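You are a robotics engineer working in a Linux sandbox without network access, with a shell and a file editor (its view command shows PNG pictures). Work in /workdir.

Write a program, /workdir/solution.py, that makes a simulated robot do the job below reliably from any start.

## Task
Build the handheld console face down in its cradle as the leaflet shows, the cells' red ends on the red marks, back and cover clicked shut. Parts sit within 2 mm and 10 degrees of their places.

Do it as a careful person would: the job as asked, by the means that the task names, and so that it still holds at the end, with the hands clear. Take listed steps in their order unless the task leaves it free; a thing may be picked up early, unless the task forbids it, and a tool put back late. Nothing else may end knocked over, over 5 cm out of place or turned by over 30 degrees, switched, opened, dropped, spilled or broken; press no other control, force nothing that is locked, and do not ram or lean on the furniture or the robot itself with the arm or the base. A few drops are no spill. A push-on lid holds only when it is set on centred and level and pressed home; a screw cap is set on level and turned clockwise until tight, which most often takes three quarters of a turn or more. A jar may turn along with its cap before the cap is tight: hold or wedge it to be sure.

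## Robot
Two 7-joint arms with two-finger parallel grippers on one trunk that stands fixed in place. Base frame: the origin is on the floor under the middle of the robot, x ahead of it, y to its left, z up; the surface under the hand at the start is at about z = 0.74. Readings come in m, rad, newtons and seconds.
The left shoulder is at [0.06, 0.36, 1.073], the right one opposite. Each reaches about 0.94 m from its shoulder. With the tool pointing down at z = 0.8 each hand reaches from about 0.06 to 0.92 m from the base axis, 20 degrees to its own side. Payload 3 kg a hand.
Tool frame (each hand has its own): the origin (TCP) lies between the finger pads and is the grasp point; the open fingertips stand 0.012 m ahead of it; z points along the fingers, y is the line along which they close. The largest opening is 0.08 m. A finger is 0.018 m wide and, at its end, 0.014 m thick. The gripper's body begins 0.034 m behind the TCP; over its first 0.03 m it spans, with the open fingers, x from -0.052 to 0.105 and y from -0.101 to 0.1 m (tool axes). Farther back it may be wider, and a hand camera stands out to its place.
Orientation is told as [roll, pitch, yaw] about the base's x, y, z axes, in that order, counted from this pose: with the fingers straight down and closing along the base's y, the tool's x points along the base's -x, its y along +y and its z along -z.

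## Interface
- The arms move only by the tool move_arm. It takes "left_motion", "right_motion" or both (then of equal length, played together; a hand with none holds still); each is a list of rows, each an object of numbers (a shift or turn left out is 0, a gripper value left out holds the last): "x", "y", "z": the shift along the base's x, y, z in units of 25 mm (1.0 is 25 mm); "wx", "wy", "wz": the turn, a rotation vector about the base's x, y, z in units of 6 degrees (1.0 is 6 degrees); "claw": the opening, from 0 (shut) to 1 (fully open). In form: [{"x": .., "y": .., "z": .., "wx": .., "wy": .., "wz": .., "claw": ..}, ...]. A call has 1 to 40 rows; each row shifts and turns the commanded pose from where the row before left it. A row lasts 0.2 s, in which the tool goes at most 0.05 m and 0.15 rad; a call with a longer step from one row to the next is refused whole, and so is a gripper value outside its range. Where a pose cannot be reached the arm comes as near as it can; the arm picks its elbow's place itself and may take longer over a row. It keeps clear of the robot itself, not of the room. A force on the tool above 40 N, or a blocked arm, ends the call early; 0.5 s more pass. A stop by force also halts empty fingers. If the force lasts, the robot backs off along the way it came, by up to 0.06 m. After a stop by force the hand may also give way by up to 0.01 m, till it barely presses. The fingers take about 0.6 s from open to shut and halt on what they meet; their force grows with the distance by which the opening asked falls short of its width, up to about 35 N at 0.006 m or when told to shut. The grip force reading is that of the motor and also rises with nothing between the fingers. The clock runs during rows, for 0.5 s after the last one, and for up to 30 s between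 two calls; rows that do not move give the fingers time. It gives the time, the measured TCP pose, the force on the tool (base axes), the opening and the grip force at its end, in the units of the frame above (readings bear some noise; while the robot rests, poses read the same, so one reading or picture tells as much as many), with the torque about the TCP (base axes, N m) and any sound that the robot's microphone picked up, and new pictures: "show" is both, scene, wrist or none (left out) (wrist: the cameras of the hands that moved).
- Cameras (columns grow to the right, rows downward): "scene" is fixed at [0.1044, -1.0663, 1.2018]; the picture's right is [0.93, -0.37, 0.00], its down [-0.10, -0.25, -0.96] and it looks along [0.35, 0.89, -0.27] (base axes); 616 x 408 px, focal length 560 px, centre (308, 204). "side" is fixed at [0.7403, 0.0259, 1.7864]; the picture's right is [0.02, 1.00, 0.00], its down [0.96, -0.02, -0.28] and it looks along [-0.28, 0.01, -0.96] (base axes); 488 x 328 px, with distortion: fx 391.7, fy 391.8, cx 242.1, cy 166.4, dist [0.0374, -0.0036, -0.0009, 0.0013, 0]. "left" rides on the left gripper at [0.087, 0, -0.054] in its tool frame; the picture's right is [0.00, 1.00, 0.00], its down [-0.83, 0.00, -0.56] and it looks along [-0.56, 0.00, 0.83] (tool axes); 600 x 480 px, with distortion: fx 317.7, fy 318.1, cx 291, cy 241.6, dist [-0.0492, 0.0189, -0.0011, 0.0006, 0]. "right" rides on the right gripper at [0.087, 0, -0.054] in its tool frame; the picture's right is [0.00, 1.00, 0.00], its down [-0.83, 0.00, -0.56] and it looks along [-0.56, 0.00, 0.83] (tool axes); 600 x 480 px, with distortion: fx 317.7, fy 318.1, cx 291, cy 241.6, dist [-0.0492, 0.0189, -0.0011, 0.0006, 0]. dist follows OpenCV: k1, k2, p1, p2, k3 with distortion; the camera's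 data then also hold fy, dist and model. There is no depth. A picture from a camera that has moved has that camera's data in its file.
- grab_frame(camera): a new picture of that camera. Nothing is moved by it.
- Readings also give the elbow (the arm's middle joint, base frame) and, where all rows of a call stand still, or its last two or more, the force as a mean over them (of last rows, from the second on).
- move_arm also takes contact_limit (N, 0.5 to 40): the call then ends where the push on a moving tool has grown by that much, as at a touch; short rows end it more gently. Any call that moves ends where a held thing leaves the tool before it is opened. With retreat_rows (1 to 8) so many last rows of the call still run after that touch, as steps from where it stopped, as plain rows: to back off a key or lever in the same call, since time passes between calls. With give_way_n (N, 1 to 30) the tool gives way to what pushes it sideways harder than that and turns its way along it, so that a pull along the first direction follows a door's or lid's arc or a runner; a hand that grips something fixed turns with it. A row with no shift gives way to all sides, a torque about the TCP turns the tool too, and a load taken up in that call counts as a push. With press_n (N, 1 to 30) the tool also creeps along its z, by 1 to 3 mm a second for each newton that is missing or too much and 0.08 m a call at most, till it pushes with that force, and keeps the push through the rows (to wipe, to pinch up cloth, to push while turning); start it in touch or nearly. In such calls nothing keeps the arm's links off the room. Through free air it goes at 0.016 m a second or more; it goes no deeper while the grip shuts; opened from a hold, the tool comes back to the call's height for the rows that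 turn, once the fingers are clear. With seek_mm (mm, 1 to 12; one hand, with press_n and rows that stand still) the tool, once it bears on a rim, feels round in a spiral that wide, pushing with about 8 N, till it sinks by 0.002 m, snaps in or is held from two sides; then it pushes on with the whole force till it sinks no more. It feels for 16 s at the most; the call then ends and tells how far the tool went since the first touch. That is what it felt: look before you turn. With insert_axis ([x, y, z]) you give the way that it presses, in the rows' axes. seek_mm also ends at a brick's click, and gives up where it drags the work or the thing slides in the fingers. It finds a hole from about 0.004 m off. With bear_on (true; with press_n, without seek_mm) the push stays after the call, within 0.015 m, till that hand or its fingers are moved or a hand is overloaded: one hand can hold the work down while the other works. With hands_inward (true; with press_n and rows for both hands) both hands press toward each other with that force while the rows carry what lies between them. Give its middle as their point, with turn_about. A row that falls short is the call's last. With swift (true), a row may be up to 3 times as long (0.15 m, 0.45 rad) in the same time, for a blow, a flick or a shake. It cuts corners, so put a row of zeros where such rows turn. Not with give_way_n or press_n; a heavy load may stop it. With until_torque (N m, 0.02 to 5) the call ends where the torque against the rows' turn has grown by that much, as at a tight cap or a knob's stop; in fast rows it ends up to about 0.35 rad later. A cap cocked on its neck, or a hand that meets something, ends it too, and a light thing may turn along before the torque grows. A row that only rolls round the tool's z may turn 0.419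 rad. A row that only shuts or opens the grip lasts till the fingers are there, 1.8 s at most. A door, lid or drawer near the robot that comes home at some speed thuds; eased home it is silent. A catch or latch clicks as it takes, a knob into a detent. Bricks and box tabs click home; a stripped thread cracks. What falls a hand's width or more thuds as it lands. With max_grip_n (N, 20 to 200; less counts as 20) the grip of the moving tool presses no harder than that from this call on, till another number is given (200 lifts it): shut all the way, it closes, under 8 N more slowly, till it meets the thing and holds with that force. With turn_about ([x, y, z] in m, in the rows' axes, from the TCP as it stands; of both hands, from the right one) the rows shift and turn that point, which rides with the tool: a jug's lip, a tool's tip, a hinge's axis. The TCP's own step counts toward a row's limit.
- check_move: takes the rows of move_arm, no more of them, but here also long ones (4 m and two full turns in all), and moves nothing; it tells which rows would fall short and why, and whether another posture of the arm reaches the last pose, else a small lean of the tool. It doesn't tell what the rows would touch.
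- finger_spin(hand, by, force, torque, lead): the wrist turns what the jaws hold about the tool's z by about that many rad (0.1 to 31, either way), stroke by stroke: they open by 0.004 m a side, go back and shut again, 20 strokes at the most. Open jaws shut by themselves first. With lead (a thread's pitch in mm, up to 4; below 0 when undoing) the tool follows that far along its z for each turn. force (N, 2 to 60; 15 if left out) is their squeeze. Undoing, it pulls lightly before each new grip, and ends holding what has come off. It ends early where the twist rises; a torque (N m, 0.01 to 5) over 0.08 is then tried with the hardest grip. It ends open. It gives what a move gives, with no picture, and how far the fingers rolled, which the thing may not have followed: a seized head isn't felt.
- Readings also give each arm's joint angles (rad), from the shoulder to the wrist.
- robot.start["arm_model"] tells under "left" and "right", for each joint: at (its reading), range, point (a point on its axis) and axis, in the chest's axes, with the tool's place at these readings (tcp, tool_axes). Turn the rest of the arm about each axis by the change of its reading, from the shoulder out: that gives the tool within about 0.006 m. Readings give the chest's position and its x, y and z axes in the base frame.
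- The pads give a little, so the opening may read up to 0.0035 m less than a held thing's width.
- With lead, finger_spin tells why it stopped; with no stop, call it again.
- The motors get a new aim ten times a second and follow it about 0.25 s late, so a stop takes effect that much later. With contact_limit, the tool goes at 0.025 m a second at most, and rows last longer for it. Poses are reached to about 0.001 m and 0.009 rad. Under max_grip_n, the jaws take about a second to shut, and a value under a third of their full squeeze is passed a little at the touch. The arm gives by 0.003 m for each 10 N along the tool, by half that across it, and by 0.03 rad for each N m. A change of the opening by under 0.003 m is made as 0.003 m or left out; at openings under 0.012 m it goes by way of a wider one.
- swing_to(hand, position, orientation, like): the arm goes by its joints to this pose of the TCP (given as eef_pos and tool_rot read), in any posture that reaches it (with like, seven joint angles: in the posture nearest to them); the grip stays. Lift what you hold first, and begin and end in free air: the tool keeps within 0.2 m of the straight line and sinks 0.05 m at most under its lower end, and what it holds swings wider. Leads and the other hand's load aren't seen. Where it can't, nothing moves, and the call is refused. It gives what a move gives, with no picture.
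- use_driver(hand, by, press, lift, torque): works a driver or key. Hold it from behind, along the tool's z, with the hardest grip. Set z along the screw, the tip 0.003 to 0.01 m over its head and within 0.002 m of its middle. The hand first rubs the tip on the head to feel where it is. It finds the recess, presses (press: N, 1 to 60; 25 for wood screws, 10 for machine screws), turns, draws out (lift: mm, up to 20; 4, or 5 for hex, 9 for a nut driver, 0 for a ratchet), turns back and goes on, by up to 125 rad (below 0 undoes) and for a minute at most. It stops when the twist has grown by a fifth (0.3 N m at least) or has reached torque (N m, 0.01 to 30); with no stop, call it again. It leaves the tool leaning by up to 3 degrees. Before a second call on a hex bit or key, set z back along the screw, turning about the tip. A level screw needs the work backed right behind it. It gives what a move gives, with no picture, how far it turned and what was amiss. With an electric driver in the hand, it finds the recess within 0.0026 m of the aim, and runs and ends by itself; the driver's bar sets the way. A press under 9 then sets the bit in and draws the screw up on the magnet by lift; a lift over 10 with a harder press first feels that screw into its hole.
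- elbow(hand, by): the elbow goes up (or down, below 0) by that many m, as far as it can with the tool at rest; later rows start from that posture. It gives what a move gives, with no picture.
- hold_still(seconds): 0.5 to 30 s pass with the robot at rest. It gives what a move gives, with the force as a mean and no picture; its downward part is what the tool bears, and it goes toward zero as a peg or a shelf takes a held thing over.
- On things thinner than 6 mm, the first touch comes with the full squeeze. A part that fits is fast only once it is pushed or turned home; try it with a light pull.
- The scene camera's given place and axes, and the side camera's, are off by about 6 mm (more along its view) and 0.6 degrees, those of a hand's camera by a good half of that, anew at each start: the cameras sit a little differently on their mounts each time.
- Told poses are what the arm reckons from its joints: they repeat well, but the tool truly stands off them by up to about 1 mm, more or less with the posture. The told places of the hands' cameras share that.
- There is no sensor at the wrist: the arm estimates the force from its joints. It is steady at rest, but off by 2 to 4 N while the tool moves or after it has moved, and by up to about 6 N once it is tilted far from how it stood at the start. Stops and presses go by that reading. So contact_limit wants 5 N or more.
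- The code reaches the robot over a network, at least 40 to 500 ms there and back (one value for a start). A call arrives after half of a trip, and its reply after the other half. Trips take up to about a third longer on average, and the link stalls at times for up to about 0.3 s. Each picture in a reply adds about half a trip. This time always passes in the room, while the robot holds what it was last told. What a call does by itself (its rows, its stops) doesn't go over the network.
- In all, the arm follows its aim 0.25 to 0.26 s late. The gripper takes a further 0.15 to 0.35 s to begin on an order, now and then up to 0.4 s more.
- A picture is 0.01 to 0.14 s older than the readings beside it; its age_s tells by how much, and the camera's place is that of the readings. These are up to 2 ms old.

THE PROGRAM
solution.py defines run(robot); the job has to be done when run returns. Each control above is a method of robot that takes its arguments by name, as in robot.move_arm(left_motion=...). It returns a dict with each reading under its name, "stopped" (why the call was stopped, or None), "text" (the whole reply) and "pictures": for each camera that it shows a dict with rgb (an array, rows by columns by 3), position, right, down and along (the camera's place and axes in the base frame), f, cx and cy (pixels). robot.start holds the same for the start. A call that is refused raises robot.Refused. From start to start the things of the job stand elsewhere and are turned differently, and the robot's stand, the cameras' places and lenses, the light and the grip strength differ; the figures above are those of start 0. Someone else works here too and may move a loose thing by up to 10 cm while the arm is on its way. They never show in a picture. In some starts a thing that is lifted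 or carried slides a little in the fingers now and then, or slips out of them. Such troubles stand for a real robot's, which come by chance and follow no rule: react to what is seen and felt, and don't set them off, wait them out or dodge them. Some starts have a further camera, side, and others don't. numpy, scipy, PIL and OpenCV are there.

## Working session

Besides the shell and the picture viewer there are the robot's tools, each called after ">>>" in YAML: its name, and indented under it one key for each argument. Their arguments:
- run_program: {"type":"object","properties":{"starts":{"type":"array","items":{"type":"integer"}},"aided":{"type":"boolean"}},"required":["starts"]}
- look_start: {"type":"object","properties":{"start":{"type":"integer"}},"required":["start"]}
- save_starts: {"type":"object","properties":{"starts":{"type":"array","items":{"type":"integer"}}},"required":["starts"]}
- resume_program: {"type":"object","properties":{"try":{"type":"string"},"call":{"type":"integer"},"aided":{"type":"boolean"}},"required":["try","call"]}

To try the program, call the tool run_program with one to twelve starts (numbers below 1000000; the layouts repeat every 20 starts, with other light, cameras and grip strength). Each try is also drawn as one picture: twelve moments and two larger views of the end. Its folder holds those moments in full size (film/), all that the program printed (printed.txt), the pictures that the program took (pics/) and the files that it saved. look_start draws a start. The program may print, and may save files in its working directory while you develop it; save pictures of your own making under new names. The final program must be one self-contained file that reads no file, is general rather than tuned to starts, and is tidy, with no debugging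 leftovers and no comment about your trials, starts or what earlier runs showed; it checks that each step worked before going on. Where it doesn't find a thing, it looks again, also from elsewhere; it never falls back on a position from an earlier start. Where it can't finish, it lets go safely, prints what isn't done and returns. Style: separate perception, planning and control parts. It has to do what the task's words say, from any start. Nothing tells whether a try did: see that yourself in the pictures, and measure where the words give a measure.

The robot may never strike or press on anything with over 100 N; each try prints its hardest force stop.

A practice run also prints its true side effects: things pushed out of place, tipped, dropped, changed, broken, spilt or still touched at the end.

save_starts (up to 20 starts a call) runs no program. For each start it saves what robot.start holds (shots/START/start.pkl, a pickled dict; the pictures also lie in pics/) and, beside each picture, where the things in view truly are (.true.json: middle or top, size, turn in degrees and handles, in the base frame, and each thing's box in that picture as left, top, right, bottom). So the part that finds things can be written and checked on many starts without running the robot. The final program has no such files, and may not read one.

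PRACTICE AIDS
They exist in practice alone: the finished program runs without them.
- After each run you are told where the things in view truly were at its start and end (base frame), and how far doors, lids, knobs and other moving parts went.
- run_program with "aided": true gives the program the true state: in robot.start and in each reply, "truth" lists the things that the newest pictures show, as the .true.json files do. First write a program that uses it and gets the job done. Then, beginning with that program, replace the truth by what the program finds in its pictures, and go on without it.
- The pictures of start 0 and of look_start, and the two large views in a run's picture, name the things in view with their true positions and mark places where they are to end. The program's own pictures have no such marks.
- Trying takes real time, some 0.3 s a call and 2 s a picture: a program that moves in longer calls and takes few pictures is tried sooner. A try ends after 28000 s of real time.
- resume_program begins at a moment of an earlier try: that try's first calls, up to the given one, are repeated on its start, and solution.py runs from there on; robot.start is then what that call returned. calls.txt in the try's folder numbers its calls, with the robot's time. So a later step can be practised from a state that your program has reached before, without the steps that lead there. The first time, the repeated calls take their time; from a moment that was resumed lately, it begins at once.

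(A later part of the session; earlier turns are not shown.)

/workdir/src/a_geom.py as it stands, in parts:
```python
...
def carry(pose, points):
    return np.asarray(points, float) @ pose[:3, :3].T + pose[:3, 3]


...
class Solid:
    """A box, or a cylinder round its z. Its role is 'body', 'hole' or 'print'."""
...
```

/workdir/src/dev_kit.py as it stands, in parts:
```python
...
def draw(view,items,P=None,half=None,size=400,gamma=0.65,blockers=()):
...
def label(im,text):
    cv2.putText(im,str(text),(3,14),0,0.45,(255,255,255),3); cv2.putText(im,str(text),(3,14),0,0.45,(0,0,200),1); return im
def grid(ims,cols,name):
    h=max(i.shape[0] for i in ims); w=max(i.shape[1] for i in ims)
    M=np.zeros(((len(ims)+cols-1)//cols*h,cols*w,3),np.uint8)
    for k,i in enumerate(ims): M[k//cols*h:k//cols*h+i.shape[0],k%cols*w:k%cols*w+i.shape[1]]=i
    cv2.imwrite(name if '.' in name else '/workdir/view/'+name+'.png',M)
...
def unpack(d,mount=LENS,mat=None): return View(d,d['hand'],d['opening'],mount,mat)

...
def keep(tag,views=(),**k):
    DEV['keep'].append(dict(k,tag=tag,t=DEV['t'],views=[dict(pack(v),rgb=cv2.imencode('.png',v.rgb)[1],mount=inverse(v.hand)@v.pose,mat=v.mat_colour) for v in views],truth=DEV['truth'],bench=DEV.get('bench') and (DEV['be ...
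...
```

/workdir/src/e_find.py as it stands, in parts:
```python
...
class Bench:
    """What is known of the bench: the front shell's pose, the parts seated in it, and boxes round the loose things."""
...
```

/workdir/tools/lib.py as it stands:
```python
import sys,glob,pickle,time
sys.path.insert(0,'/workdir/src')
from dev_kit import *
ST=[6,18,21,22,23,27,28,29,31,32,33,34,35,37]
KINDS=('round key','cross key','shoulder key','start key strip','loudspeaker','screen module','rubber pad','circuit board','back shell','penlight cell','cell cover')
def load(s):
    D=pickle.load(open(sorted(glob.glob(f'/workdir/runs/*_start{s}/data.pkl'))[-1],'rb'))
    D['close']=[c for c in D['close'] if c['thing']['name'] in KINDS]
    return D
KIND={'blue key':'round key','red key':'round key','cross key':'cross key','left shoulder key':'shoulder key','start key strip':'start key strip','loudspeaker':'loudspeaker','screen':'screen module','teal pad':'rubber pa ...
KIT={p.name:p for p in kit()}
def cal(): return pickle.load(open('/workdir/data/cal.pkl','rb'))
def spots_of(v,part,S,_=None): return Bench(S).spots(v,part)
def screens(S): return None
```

>>> run_program:
  starts: [5,0]
  aided: true

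```text
start 5: the program ran to its end; ended at 964 s after 410 calls; force stops 0; side effects: none; picture: runs/013_start5/film.png
truly, at the start (base frame, m): cross key middle [0.404, -0.097, 0.759], turned -27.0 degrees; round key middle [0.424, -0.168, 0.759], turned -1.0 degrees; round key middle [0.501, -0.003, 0.759], turned 59.0 degrees; start key strip middle [0.467, -0.389, 0.745], turned 116.0 degrees; shoulder key middle [0.508, 0.115, 0.759], turned -2.0 degrees; shoulder key middle [0.467, -0.097, 0.759], turned 93.0 degrees; rubber pad middle [0.572, -0.189, 0.764], turned -90.0 degrees; rubber pad middle [0.572, -0.289, 0.764], turned -90.0 degrees; screen module middle [0.657, -0.199, 0.764], turned -90.0 degrees; loudspeaker middle [0.69, -0.111, 0.758], turned -167.0 degrees; circuit board middle [0.542, 0.221, 0.767], turned -90.0 degrees; back shell middle [0.647, 0.221, 0.765], turned -90.0 degrees; penlight cell middle [0.446, 0.166, 0.766], turned -90.0 degrees; penlight cell middle [0.446, 0.076, 0.766], turned -90.0 degrees; cell cover middle [0.42, 0.348, 0.761], turned -29.0 degrees; front shell middle [0.587, -0.009, 0.77], turned -90.0 degrees
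truly, at the end (base frame, m): cross key middle [0.591, -0.063, 0.763], turned 0.0 degrees; round key middle [0.585, 0.037, 0.763], turned 81.0 degrees; start key strip middle [0.56, -0.009, 0.763], turned 91.0 degrees; shoulder key middle [0.625, 0.045, 0.768], turned -90.0 degrees; shoulder key middle [0.626, -0.063, 0.768], turned -90.0 degrees; rubber pad middle [0.572, -0.189, 0.764], turned -90.0 degrees; rubber pad middle [0.573, -0.289, 0.764], turned -92.0 degrees; screen module middle [0.595, -0.009, 0.766], turned -90.0 degrees; loudspeaker middle [0.562, 0.046, 0.767], turned -140.0 degrees; circuit board middle [0.542, 0.221, 0.767], turned -90.0 degrees; back shell middle [0.647, 0.221, 0.765], turned -90.0 degrees; penlight cell middle [0.446, 0.166, 0.766], turned -90.0 degrees; penlight cell middle [0.446, 0.076, 0.766], turned -90.0 degrees; cell cover middle [0.42, 0.349, 0.761], turned -28.0 degrees; patch lead middle [0.455, -0.506, 0.743]; patch lead middle [0.455, 0.483, 0.743]
8 parts, t 963.5 setbacks 10

start 0: the program ran to its end; ended at 1037 s after 426 calls; force stops 0; side effects: none; picture: runs/013_start0/film.png
truly, at the start (base frame, m): cross key middle [0.542, 0.172, 0.759], turned 98.0 degrees; round key middle [0.536, 0.009, 0.759], turned 164.0 degrees; round key middle [0.586, -0.245, 0.759], turned -174.0 degrees; start key strip middle [0.465, -0.06, 0.759], turned 94.0 degrees; shoulder key middle [0.534, -0.268, 0.759], turned -109.0 degrees; shoulder key middle [0.616, -0.292, 0.745], turned -167.0 degrees; rubber pad middle [0.622, -0.089, 0.764], turned -90.0 degrees; rubber pad middle [0.622, -0.189, 0.764], turned -90.0 degrees; screen module middle [0.707, -0.099, 0.764], turned -90.0 degrees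; loudspeaker middle [0.715, -0.25, 0.758], turned -80.0 degrees; circuit board middle [0.592, 0.321, 0.767], turned -90.0 degrees; back shell middle [0.697, 0.321, 0.765], turned -90.0 degrees; penlight cell middle [0.496, 0.266, 0.766], turned -90.0 degrees; penlight cell middle [0.496, 0.176, 0.766], turned -90.0 degrees; cell cover middle [0.485, 0.432, 0.763], turned 68.0 degrees; front shell middle [0.637, 0.091, 0.77], turned -90.0 degrees
truly, at the end (base frame, m): cross key middle [0.641, 0.038, 0.763], turned 91.0 degrees; round key middle [0.647, 0.154, 0.763], turned -163.0 degrees; round key middle [0.635, 0.138, 0.763], turned -145.0 degrees; start key strip middle [0.61, 0.091, 0.763], turned 91.0 degrees; shoulder key middle [0.675, 0.146, 0.768], turned -89.0 degrees; shoulder key middle [0.677, 0.038, 0.768], turned -89.0 degrees; rubber pad middle [0.622, -0.089, 0.764], turned -90.0 degrees; rubber pad middle [0.623, -0.19, 0.764], turned -90.0 degrees; screen module middle [0.645, 0.091, 0.766], turned -89.0 degrees; loudspeaker middle [0.611, 0.146, 0.767], turned -41.0 degrees; circuit board middle [0.592, 0.321, 0.767], turned -90.0 degrees; back shell middle [0.697, 0.321, 0.765], turned -90.0 degrees; penlight cell middle [0.496, 0.266, 0.766], turned -90.0 degrees; penlight cell middle [0.496, 0.176, 0.766], turned -90.0 degrees; cell cover middle [0.485, 0.432, 0.763], turned 68.0 degrees; patch lead middle [0.506, -0.475, 0.743]
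8 parts, t 1036.7 setbacks 14
```

```bash
cd /workdir; cut -c1-190 runs/013_start5/log.txt | head -175
```

```text
  50.8    touch 3 754.0 -0.4 [-2.  -2.5  7.3]
  52.2 right shell [586.49  -9.25 759.6 ] 0.03 support 0.45 touch-vision 0.40 [ 0.18 -0.54  1.42 -0.01 -0.07  0.05]
  52.2    then [586.51  -9.26 760.  ] [ 0.12 -0.63  1.   -0.02 -0.05  0.01]
 106.7    touch 3 754.2 -0.7 [-1.9  2.6  7.9]
 108.1 left shell [587.07  -9.14 760.08] 0.07 support 0.47 touch-vision 0.12 [ 0.94 -2.78 -2.68  0.03 -0.08 -0.3 ]
 108.1    then [587.07  -9.15 760.2 ] [ 0.93 -2.78 -2.8   0.03 -0.08 -0.3 ]
 108.1 left off by [0.56 0.11 0.2 ]
 132.7 BLUE KEY
 143.5   seen right [-86.1   6.4  -6. ] tilt 0 doubt 0.18 sup 0.62 worth 3.93 n3 TRUE [ 0.6 -0.   0. ] tilt 0
 143.5   plan SEAT right w 13 open 22 lean 5>5 yaw 122>128 drop 2.0 tcp [-0.9  0.4 19.8] 
 150.9    shell [ 0.19 -0.15  0.8  -0.16  0.05 -0.01] 0.56
 154.6    refined [ 0.2  -0.35  0.3   0.01  0.01  0.  ] 0.63
 159.7    settle 0 [ 0.66 -0.08 -0.15] [ 0.14 -0.05 -0.3 ]
 161.5    gripped 12.0 of 13.0 [ 0.1 -2.4  0. ]
 163.2    lifted [ 0.   -0.04 -0.5  -0.5  -0.32  0.04] 0.64 12.0
 165.7    hover [-0.03 -0.06 -0.13 -0.08 -0.68  0.01] 0.55 12.0 entry 8.2
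 174.4    settle 7 [ 0.07  0.24 -0.33] [ 0.27 -0.35 -0.02]
 176.3    down [ 0.16 -0.16  2.61  0.27 -0.35 -0.02] [ 2.  -1.5  0.9]
 188.3   CHECK [-0.34  0.39 -0.24] [ 1.3  0.2 -0. ] 0.78 TRUE [-0.5  0.3  0. ] tilt 0
 188.3 RED KEY
 198.2   seen right [-163.5 -158.9   -5.8] tilt 0 doubt 0.19 sup 0.57 worth 3.18 n3 TRUE [ 0.8  0.4 -0.2] tilt 0
 198.2   plan SEAT right w 13 open 22 lean 0>0 yaw 86>90 drop 8.5 tcp [ 0.   0.  19.8] 
 205.2    shell [-0.24 -0.52 -0.33  0.13  0.02 -0.03] 0.45
 210.0    refined [ 0.28 -0.29  0.5   0.01  0.    0.  ] 0.69
 213.0    settle 0 [0.14 0.08 0.01] [-0.01  0.11 -0.23]
 214.7    gripped 12.0 of 13.0 [ 0.3 -2.1  1.3]
 216.4    lifted [-0.01 -0.06 -0.72 -0.33 -0.02 -0.  ] 0.51 12.0
 220.3    hover [ 0.01  0.07 -0.02 -0.32  0.02 -0.  ] 0.44 12.0 entry 9.1
 225.4    settle 4 [-0.02 -0.18  0.01] [-0.34 -0.16  0.09]
 226.6    down [ 0.03 -0.07  8.51 -0.34 -0.16  0.09] [ 1.2 -1.3  0.1]
 238.3   CHECK [ 0.78  0.19 -0.35] [ 0.9 -1.3 -0.2] 0.65 TRUE [1.6 0.2 0. ] tilt 0
 238.3 CROSS KEY
 247.6   seen right [-182.9  -88.3   -2.4] tilt 0 doubt 0.03 sup 0.22 worth -1.07 n2 TRUE [ 68.3 -48.2  -3.6] tilt 0
 259.4   seen right [-115.5 -137.1   -6. ] tilt 0 doubt 0.04 sup 0.60 worth 3.46 n3 TRUE [ 0.9  0.5 -0. ] tilt 0
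 259.4   plan SEAT right w 28 open 37 lean 0>0 yaw 44>75 drop 8.5 tcp [ 0.   0.  19.8] 
 265.3    shell [-0.07 -0.28  0.05 -0.05 -0.01 -0.35] 0.46
 269.6    refined [-0.17 -0.2   0.89 -0.04  0.01  0.47] 0.57
 272.4    settle 0 [-0.17  0.22 -0.34] [ 0.04 -0.01 -0.07]
 274.2    gripped 26.6 of 28.0 [ 0.2 -0.9 -0.2]
 276.0    lifted [ 0.    0.03 -0.11 -0.76 -0.13  0.23] 0.60 26.6
 278.9    hover [-0.17 -0.    0.06 -0.17 -0.25  1.24] 0.51 26.6 entry 8.8
 280.3    settle 1 [0.01 0.01 0.04] [-0.01 -0.26  0.05]
 280.3    down [-0.07  0.01  8.85 -0.01 -0.26  0.05] [ 0.3 -0.3 -0.6]
 292.3   CHECK [-0.25  0.17 -0.27] [-0.1  0.1 -0.5] 0.66 TRUE [-0.6  0.3 -0. ] tilt 0
 292.3 LEFT SHOULDER KEY
 302.9   seen right [-78.8 123.8  -6. ] tilt 0 doubt 0.06 sup 0.54 worth 2.89 n3 TRUE [ 0.5  0.5 -0. ] tilt 0
 302.9   plan restage right w 31 open 40 lean 0>0 yaw 88>60 drop 0.0 tcp [-3.   0.  14.2] 
 313.5    refined [-0.07 -0.35  0.88 -0.03  0.01 -0.11] 0.66
 318.2    settle 0 [0.15 0.45 0.21] [-0.13  0.23  0.13]
 320.2    gripped 30.5 of 31.0 [ 0.3 -1.5  1.9]
 321.9    lifted [ 0.01 -0.19 -0.61  0.57  0.41 -0.6 ] 0.65 30.5
 326.2    hover [ 0.03 -0.02 -0.12  0.34  0.02 -0.43] 0.69 30.5 entry 0.5
 328.0    down [-0.24 -0.08  0.31 -0.14 -0.11 -0.27] [ 1.1 -0.8  2.1]
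 340.2   seen right [-110.1 -179.1   -5.8] tilt 0 doubt 0.06 sup 0.49 worth 2.41 n3 TRUE [ 0.4  0.5 -0.2] tilt 0
 340.2   plan SEAT right w 9 open 18 lean 5>5 yaw 150>90 drop 0.0 tcp [ 0.   1.2 19. ] 
 347.9    shell [-0.33 -0.47  0.6  -0.12  0.12 -0.37] 0.55
 353.3    refined [ 0.9  -0.19  0.61 -0.   -0.    0.03] 0.48
 356.1    settle 0 [ 0.35 -0.21  0.13] [ 0.07  0.11 -0.29]
 357.8    gripped 8.2 of 9.0 [ 1.5 -1.1  1.4]
 359.5    lifted [-0.   -0.07 -0.33  0.51 -0.23 -0.73] 0.43 8.2
 363.9    hover [-0.    0.18  0.02 -0.91 -0.02 -0.17] 0.33 8.2 entry 11.5
 370.2    settle 5 [-0.12 -0.13 -0.04] [-0.13  0.07  0.12]
 372.6    down [ 0.    0.42  0.88 -0.14 -0.04  0.13] [ 0.2 -0.5  2.9]
 383.8   CHECK [0.3  0.31 0.35] [ 0.9 -1.2 -0.8] 0.53 TRUE [1.  0.2 0.5] tilt 0
 383.8 RIGHT SHOULDER KEY
 393.5   seen right [-120.3  -87.9   -6.2] tilt 0 doubt 0.06 sup 0.48 worth 2.55 n3 TRUE [0.7 0.3 0.2] tilt 0
 400.7   plan restage left w 9 open 18 lean 0>0 yaw -87>-0 drop 0.0 tcp [ 0.   0.  16.2] 
 409.8    refined [ 0.25  0.52  0.74 -0.01  0.    0.02] 0.52
 414.1    settle 1 [ 0.69 -0.36 -0.06] [ 0.13  0.   -0.04]
 416.1    gripped 7.9 of 9.0 [ 0.4 -1.5 -0.3]
 417.8    lifted [ 0.01  0.07 -0.33  0.16 -0.17 -0.56] 0.35 7.9
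 423.2    hover [ 0.05  0.01 -0.1  -0.01  0.34 -0.16] 0.32 7.9 entry 0.5
 425.1      >> stopped in row 5 (left hand): the force on the tool changed by as much as was asked; the commanded pose now lies on the row's line, as far along as the tool got
 425.1    down [-0.05  0.2   0.09 -0.05 -0.17  0.04] [ 0.4 -0.7  0.7]
 437.0   seen left [-119.8  -30.    -5.9] tilt 0 doubt 0.03 sup 0.50 worth 2.52 n3 TRUE [ 0.3  0.4 -0.1] tilt 0
 437.0   plan SEAT left w 9 open 18 lean 0>0 yaw 180>-90 drop 0.0 tcp [ 0.   0.  18.5] 
 442.4    shell [-0.24 -0.02  0.3   0.06  0.07 -0.05] 0.45
 448.1    refined [ 0.11  0.29  0.27  0.    0.03 -0.16] 0.47
 452.7    settle 1 [-0.21  0.52 -0.24] [-0.12 -0.54 -0.08]
 454.5    gripped 7.9 of 9.0 [ 0.1 -0.7 -1.3]
 456.2    lifted [ 0.01 -0.2  -0.29 -0.24 -0.7   0.47] 0.45 7.9
 461.5    hover [ 0.25 -0.12 -0.11  0.62 -0.36  0.06] 0.52 7.9 entry 11.7
 477.6    settle 13 [-0.35 -0.12 -0.19] [-0.13 -0.01  0.01]
 480.0    down [ 0.25 -0.58  0.53 -0.24 -0.01 -0.1 ] [ 0.2 -1.2  3.2]
 491.8   CHECK [-0.05 -0.8   0.17] [-0.4 -1.4  0.1] 0.50 TRUE [-1.1 -0.8  0.5] tilt 0
 491.8 START KEY STRIP
 503.0   seen left [-120.3 -379.6  -20.4] tilt 0 doubt 0.14 sup 0.73 worth 4.41 n3 TRUE [ 0.3 -0.   0.4] tilt 0
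 512.7   plan SEAT right w 9 open 18 lean 0>0 yaw 116>90 drop 9.0 tcp [ 0.   0.  19.8] 
 518.4    shell [ 0.11  0.02 -0.31 -0.02 -0.05 -0.21] 0.28
 523.4    refined [-0.32 -0.3   0.68  0.    0.01 -0.22] 0.66
 528.0    settle 0 [-0.07  0.46 -0.1 ] [-0.   -0.01 -0.17]
 529.8    gripped 7.9 of 9.0 [-1.2 -1.6 -0.9]
 531.5    lifted [-0.   -0.06 -0.61 -0.39 -0.33 -0.09] 0.48 7.9
 536.4    hover [-0.12 -0.04 -0.05 -0.2  -0.21  0.14] 0.47 7.9 entry 9.7
 541.4    settle 4 [0.01 0.09 0.11] [ 0.24 -0.08  0.14]
 542.5    down [ 0.18  0.31  9.75 -0.28  0.15  0.13] [-1.2 -2.3  1.8]
 553.5   CHECK [-0.31  0.5   0.22] [0.4 1.2 1.6] 0.72 TRUE [0.5 1.3 0.5] tilt 0
 553.5 LOUDSPEAKER
 566.0   seen right [ 102.7 -101.9   -5.3] tilt 0 doubt 0.11 sup 0.60 worth 4.79 n3 TRUE [ 0.7  0.1 -0.7] tilt 0
 566.0   plan SEAT right w 13.8 open 22.8 lean 0>0 yaw 2>30 drop 6.0 tcp [ 0.   0.  17.8] 
 572.0    shell [-0.13  0.26  0.31 -0.11 -0.   -0.09] 0.45
 577.2    refined [-0.1  -0.3   0.2   0.    0.01  0.  ] 0.72
 583.9    settle 1 [ 0.37  0.65 -0.15] [0.11 0.11 0.02]
 585.7    gripped 12.5 of 13.8 [-0.1 -1.2  0.4]
 587.4    lifted [-0.   -0.11 -0.55 -0.14  0.28 -0.  ] 0.77 12.5
 590.7    hover [ 0.08  0.01 -0.05 -0.09  0.02  0.  ] 0.66 12.5 entry 6.0
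 600.6    settle 8 [0.01 0.15 0.11] [-0.04 -0.03  0.16]
 600.6    down [-0.    0.16  6.11 -0.04 -0.03  0.16] [ 0.  -1.2  2. ]
 614.1   CHECK [-0.23  0.11  1.19] [-1.6 -0.8  0.3] 0.52 TRUE [0.  0.3 0.5] tilt 0
 614.1 SCREEN
 625.0   seen right [  69.8 -189.9    1.7] tilt 0 doubt 0.16 sup 0.64 worth 4.19 n3 TRUE [ 0.5  0.1 -0.5] tilt 0
 625.0   plan SEAT right w 62 open 71 lean 0>0 yaw 0>0 drop 3.4 tcp [-4.5  0.  15.1] 
 629.9    shell [-0.24 -0.18  0.52  0.    0.28 -0.02] 0.42
 634.6    refined [-0.11 -0.02  0.08 -0.02 -0.04 -0.05] 0.53
 637.6    settle 0 [-0.08 -0.07  0.21] [ 0.02  0.04 -0.23]
 639.5    gripped 61.2 of 62.0 [-1.  -1.2  1.1]
 641.2    lifted [ 0.04 -0.13 -0.09  0.13 -0.25 -0.03] 0.59 61.2
 644.4    hover [ 0.29 -0.   -0.17 -0.1  -0.06 -0.03] 0.67 61.2 entry 4.0
 649.4    settle 4 [ 0.17  0.09 -0.27] [-0.24  0.16  0.1 ]
 650.6    down [ 0.12  0.15  3.66  0.16 -0.01  0.1 ] [ 0.5  0.5 -0.6]
 662.6   CHECK [-0.06  0.37  0.83] [ 0.1 -0.4 -0. ] 0.65 TRUE [0.5 0.3 0.8] tilt 0
 662.6 TEAL PAD
 672.9   seen right [ -15.3 -279.7    1.6] tilt 0 doubt 0.05 sup 0.57 worth 4.69 n3 TRUE [0.4 0.  0.4] tilt 0
 672.9   plan SEAT right w 33 open 42 lean 0>0 yaw 90>90 drop 5.3 tcp [ 0.   0.  11.8] 
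 681.0    shell [ 0.07 -0.59  0.25  0.02  0.02 -0.05] 0.49
 685.8    refined [-0.09 -0.22  0.38  0.03  0.02 -0.06] 0.52
 690.0    settle 0 [ 0.11  0.13 -0.13] [ 0.09 -0.02 -0.03]
 692.0    gripped 21.8 of 33.0 [ 0.9 -0.2  0.7]
 693.8   SETBACK the fingers did not close on the part
 704.3   seen right [ -15.3 -279.     1.3] tilt 0 doubt 0.04 sup 0.54 worth 4.24 n3 TRUE [0.5 0.3 0.6] tilt 0
 704.3   plan SEAT right w 33 open 42 lean 0>0 yaw 89>90 drop 5.3 tcp [ 0.   0.  11.8] 
 710.9    shell [ 0.04 -0.48  0.12  0.06  0.11  0.03] 0.47
 715.8    refined [ 0.43 -0.23  1.2  -0.04  0.01 -0.12] 0.54
 719.9    settle 1 [ 0.16 -0.29  0.14] [-0.24 -0.   -0.19]
 721.9    gripped 21.8 of 33.0 [ 1.  -1.2  0.4]
 723.6   SETBACK the fingers did not close on the part
 734.1   seen right [ -14.8 -279.2    2. ] tilt 0 doubt 0.04 sup 0.59 worth 4.70 n3 TRUE [-0.1  0.5 -0. ] tilt 0
 734.1   plan SEAT right w 33 open 42 lean 0>0 yaw 89>90 drop 5.3 tcp [ 0.   0.  11.8] 
 741.0    shell [-0.04 -0.54  0.48  0.01  0.01 -0.1 ] 0.45
 745.7    refined [ 0.01 -0.18  0.32  0.04  0.   -0.01] 0.51
 748.6    settle 0 [ 0.23  0.4  -0.13] [ 0.07 -0.18 -0.  ]
 751.2    gripped 21.4 of 33.0 [-0.9 -2.4 -2.3]
 752.9   SETBACK the fingers did not close on the part
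 763.2   seen right [ -14.6 -279.2    1.8] tilt 0 doubt 0.04 sup 0.52 worth 4.02 n3 TRUE [0.8 0.5 0.1] tilt 0
 763.2   plan SEAT right w 33 open 42 lean 0>0 yaw 89>90 drop 5.3 tcp [ 0.   0.  11.8] 
 769.8    shell [ 0.16 -0.35  0.15 -0.04  0.12  0.13] 0.42
 774.5    refined [ 0.05 -0.46  0.85 -0.07  0.02 -0.03] 0.48
 781.2    settle 3 [-0.1   0.14  0.2 ] [-0.17 -0.24 -0.03]
 783.8    gripped 21.1 of 33.0 [ 0.3 -1.1 -0.1]
 785.5   SETBACK the fingers did not close on the part
 795.9   seen right [ -14.7 -279.     2.1] tilt 0 doubt 0.03 sup 0.56 worth 4.42 n3 TRUE [ 0.9  0.3 -0.1] tilt 0
 795.9   plan SEAT right w 33 open 42 lean 0>0 yaw 89>90 drop 5.3 tcp [ 0.   0.  11.8] 
 802.6    shell [ 0.35 -0.43  0.27  0.01  0.03 -0.08] 0.45
 807.3    refined [ 0.02 -0.41  0.09  0.    0.01 -0.08] 0.53
 810.2    settle 0 [ 0.28 -0.11  0.27] [ 0.    0.1  -0.07]
 812.6    gripped 21.1 of 33.0 [ 0.  -0.3  2.7]
 814.1   SETBACK the fingers did not close on the part
 824.5   seen right [ -14.7 -281.     1.8] tilt 0 doubt 0.03 sup 0.58 worth 4.64 n3 TRUE [0.8 0.3 0.2] tilt 0
 824.5   plan SEAT right w 33 open 42 lean 0>0 yaw 89>90 drop 5.3 tcp [ 0.   0.  11.8] 
 831.1    shell [ 0.1  -0.35  0.17 -0.02  0.12  0.07] 0.45
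 836.1    refined [ 0.07 -0.16  0.83 -0.05  0.02  0.05] 0.57
 838.9    settle 0 [-0.04  0.32 -0.3 ] [-0.06 -0.02 -0.14]
 841.2    gripped 21.6 of 33.0 [ 0.5 -1.9  0.9]
 842.9   SETBACK the fingers did not close on the part
 853.3   seen right [ -14.7 -280.6    2. ] tilt 0 doubt 0.03 sup 0.55 worth 4.42 n3 TRUE [ 0.9 -0.1 -0. ] tilt 0
 853.3   plan SEAT right w 33 open 42 lean 0>0 yaw 89>90 drop 5.3 tcp [ 0.   0.  11.8] 
 859.7    shell [ 0.12 -0.4   0.4   0.04  0.12  0.13] 0.43
 864.5    refined [ 0.13 -0.49  0.34  0.01  0.02 -0.12] 0.58
 867.4    settle 0 [ 0.44 -0.09 -0.25] [-0.3   0.05  0.06]
 869.8    gripped 21.6 of 33.0 [ 3.1 -0.8  2.4]
 871.6   SETBACK the fingers did not close on the part
 881.8   seen right [ -14.2 -281.8    1.9] tilt 0 doubt 0.03 sup 0.58 worth 4.66 n3 TRUE [0.4 0.1 0.1] tilt 0
 881.8   plan SEAT right w 33 open 42 lean 0>0 yaw 87>90 drop 5.3 tcp [ 0.   0.  11.8] 
 888.6    shell [ 0.22 -0.19  0.03 -0.13  0.08  0.01] 0.35
 893.5    refined [ 0.05 -0.29  0.62 -0.   -0.01 -0.21] 0.50
```

```bash
cd /workdir && cat > tools/kv.py <<'E'
# kv.py RUN tags part [max] [half] [plain]: draws the kept views
from lib import *
def kept(run):
    d=sorted(glob.glob(f'/workdir/runs/{run}' if '_' in run else f'/workdir/runs/*_start{run}'))[-1]
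    K=pickle.load(open(d+'/keep.pkl','rb')); return K
def views(k): return [unpack(dict(v,rgb=cv2.imdecode(v['rgb'],1)),v['mount'],v['mat']) for v in k['views']]
def bench_of(k):
    B=Bench(k['bench'][0]); B.seated=[KIT[n] for n in k['bench'][1]]; B.boxes=[Solid(p,h) for p,h in k['bench'][2]]; return B
if __name__=='__main__':
    K=kept(sys.argv[1]); tags=sys.argv[2].split(','); parts=sys.argv[3].split(','); rng=[float(x) for x in sys.argv[4].split(':')] if len(sys.argv)>4 else [0,1e9]
    half=float(sys.argv[5]) if len(sys.argv)>5 else 0; plain=len(sys.argv)>6; ims=[]
    for k in K:
        if k['tag'] in tags and any(p in k.get('part','') for p in parts) and rng[0]<=k['t']<=rng[1]:
            for v in views(k):
                if 'pose' in k and half>=0:
                    part=KIT[k['part']]; im=draw(v,[] if plain else [(part.shape,k['pose'])],carry(k['pose'],part.middle),half or part.shape.radius*1.15+8,330)
                else: im=draw(v,[],size=440)
                ims.append(label(im,'%s %s %.0f'%(k['tag'],k.get('part',''),k['t'])))
    ims=ims[:16]; grid(ims,min(len(ims),4 if half>=0 else 3),'kv'); print(len(ims))
E
export OMP_NUM_THREADS=1; python3 tools/kv.py 5 pair,gripped teal 680:724 30 plain; grep -v "settle\|shell \[\|refined\|lifted\|hover" runs/013_start0/log.txt | cut -c1-170 | head -64
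```

```text
6
  48.1    touch 3 754.8 -0.1 [-4.5 -1.4  6.2]
  49.6    then [637.11  91.68 760.8 ] [ 1.18 -1.35 -3.54 -0.42  0.18  0.08]
  98.3    touch 3 753.9 -0.2 [-2.  -0.4  4.9]
  99.8    then [636.89  91.22 759.9 ] [-4.26 -2.36  2.82  0.19 -0.08 -0.17]
  99.8 left off by [-0.23 -0.46 -0.9 ]
 126.5 BLUE KEY
 136.4   seen right [ -51.8 -335.8   -6.5] tilt 0 doubt 0.15 sup 0.61 worth 3.79 n3 TRUE [-0.6 -0.6 -0.3] tilt 0
 136.4   plan SEAT right w 13 open 22 lean 5>5 yaw 97>128 drop 2.0 tcp [ 0.6  0.7 19.8] 
 156.8    gripped 11.9 of 13.0 [-1.7 -1.7 -1.6]
 161.1      >> stopped in row 9 (right hand): the held thing left the tool; the commanded pose is now the measured one
 161.1   SETBACK the part was lost
 174.2   seen right [ -35.1 -212.2   -6. ] tilt 0 doubt 0.17 sup 0.58 worth 3.55 n3 TRUE [-0.8 -0.4 -0.8] tilt 0
 174.2   plan SEAT right w 13 open 17.0 lean 5>5 yaw 104>128 drop 2.0 tcp [-0.9 -0.1 19.8] 
 191.8    gripped 11.9 of 13.0 [-2.7 -0.5  2.8]
 201.8    down [-0.08 -0.17  1.95 -0.05 -0.19 -0.12] [-1.5 -0.3  1.2]
 214.0   CHECK [ 0.33  0.27 -0.37] [ 1.3 -0.   0.3] 0.76 TRUE [ 0.1 -0.7 -0.8] tilt 0
 214.0 RED KEY
 224.3   seen right [-101.   -81.6   -6.5] tilt 0 doubt 0.17 sup 0.70 worth 4.74 n3 TRUE [-0.4 -0.7 -0.3] tilt 0
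 230.0   plan SEAT left w 13 open 22 lean 0>0 yaw -114>-90 drop 8.5 tcp [ 0.   0.  19.8] 
 244.9    gripped 11.9 of 13.0 [ 0.5 -1.7  0.8]
 257.4    down [ 0.01  0.19  8.42  0.04  0.15 -0.21] [-0.7 -1.7 -0.6]
 270.3   CHECK [-0.32  0.12 -0.11] [-0.4 -0.  -0.1] 0.66 TRUE [-0.9 -0.7 -0.8] tilt 0
 270.3 CROSS KEY
 279.9   seen left [-94.8  81.2  -5.9] tilt 0 doubt 0.03 sup 0.60 worth 3.44 n3 TRUE [-0.  -0.5 -0.9] tilt 0
 279.9   plan SEAT left w 28 open 32.0 lean 0>0 yaw -104>-112 drop 8.5 tcp [ 0.   0.  19.8] 
 300.6    gripped 26.2 of 28.0 [-1.6 -1.3 -1.1]
 315.5    down [ 0.19 -0.17  8.34  0.05 -0.15  0.21] [-0.3 -1.5 -0.8]
 327.8   CHECK [ 0.2  -0.48 -0.26] [ 0.6  0.  -0.9] 0.62 TRUE [-0.3 -0.7 -0.8] tilt 0
 327.8 LEFT SHOULDER KEY
 339.9   seen left [-104.2 -358.8   -6.2] tilt 0 doubt 0.33 sup 0.45 worth 2.03 n3 TRUE [-0.2 -0.5 -0.6] tilt 0
 339.9   plan SEAT left w 9 open 18 lean 5>5 yaw -109>-90 drop 0.0 tcp [ 0.   1.2 19. ] 
 358.7    gripped 8.0 of 9.0 [-0.5 -1.8  0.3]
 374.4    down [ 0.14  0.02  0.49 -0.02 -0.02 -0.05] [0.1 0.1 4. ]
 386.0   CHECK [-0.05  0.19 -0.01] [-0.2 -1.1  0.6] 0.44 TRUE [-1.4  0.2 -0.3] tilt 0
 386.0 RIGHT SHOULDER KEY
 398.3   seen left [ -22.6 -383.6  -17.6] tilt 0 doubt 0.16 sup 0.39 worth 1.68 n3 TRUE [ 0.1 -0.  -3.2] tilt 0
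 409.0   plan SEAT right w 9 open 13.4 lean 0>0 yaw 12>90 drop 0.0 tcp [ 0.   0.  18.3] 
 424.4      >> stopped in row 6 (right hand): the force on the tool changed by as much as was asked; the commanded pose now lies on the row's line, as far along as the to
 424.4   SETBACK the fingers met something on their way down
 435.2   seen right [ -22.2 -383.6  -20.6] tilt 0 doubt 0.18 sup 0.53 worth 2.45 n3 TRUE [-0.4  0.  -0.2] tilt 0
 435.2   plan SEAT right w 9 open 13.4 lean 0>0 yaw 13>90 drop 0.0 tcp [ 0.   0.  18.3] 
 451.3      >> stopped in row 5 (right hand): the force on the tool changed by as much as was asked; the commanded pose now lies on the row's line, as far along as the to
 451.3   SETBACK the fingers met something on their way down
 462.1   seen right [ -22.2 -383.5  -20.8] tilt 0 doubt 0.17 sup 0.49 worth 2.10 n3 TRUE [-0.4 -0.1  0. ] tilt 0
 462.1   plan SEAT right w 9 open 13.4 lean 0>0 yaw 12>90 drop 0.0 tcp [ 0.   0.  18.3] 
 477.9      >> stopped in row 5 (right hand): the force on the tool changed by as much as was asked; the commanded pose now lies on the row's line, as far along as the to
 477.9   SETBACK the fingers met something on their way down
 488.6   seen right [ -22.1 -383.4  -20.8] tilt 0 doubt 0.15 sup 0.50 worth 2.19 n3 TRUE [-0.4 -0.2  0. ] tilt 0
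 488.6   plan restage right w 31 open 40 lean 0>0 yaw -77>-30 drop 0.0 tcp [-3.   0.  14.2] 
 510.9    gripped 30.4 of 31.0 [-2.4  1.6  0. ]
 519.4    down [-0.4  -0.12  0.15 -0.05 -0.22 -0.1 ] [-1.4  0.7 -0.3]
 531.5   seen right [-119.5  -30.7   -6.7] tilt 0 doubt 0.10 sup 0.47 worth 2.59 n3 TRUE [-0.8 -0.5 -0.1] tilt 0
 531.5   plan SEAT right w 9 open 18 lean 0>0 yaw 60>90 drop 0.0 tcp [ 0.   0.  18.3] 
 547.9    gripped 8.0 of 9.0 [-0.8 -0.4 -1.1]
 560.1    down [ 0.27 -0.28  0.47  0.13 -0.23  0.23] [-3.4  1.4  1.8]
 571.8   CHECK [ 0.51 -0.29  0.23] [ 0.3 -1.4 -0.1] 0.51 TRUE [ 0.2 -0.8 -0.3] tilt 0
 571.8 START KEY STRIP
 581.1   seen right [-172.3 -150.6   -6.8] tilt 0 doubt 0.12 sup 0.66 worth 4.19 n3 TRUE [-0.4 -0.4  0. ] tilt 0
 581.1   plan SEAT right w 9 open 18 lean 0>0 yaw 94>90 drop 9.0 tcp [ 0.   0.  19.8] 
 597.6    gripped 8.0 of 9.0 [0.1 0.2 0. ]
 606.5    down [ 0.03  0.05  9.39  0.36  0.02 -0.03] [-2.  -0.1  0.5]
 618.8   CHECK [0.03 0.09 0.22] [-0.1  1.4 -0.4] 0.69 TRUE [-0.1 -0.6 -0.3] tilt 0
 618.8 LOUDSPEAKER
 629.8   seen right [  77.1 -341.5   -5.8] tilt 0 doubt 0.14 sup 0.59 worth 5.18 n3 TRUE [-0.5 -0.4 -1. ] tilt 0
```

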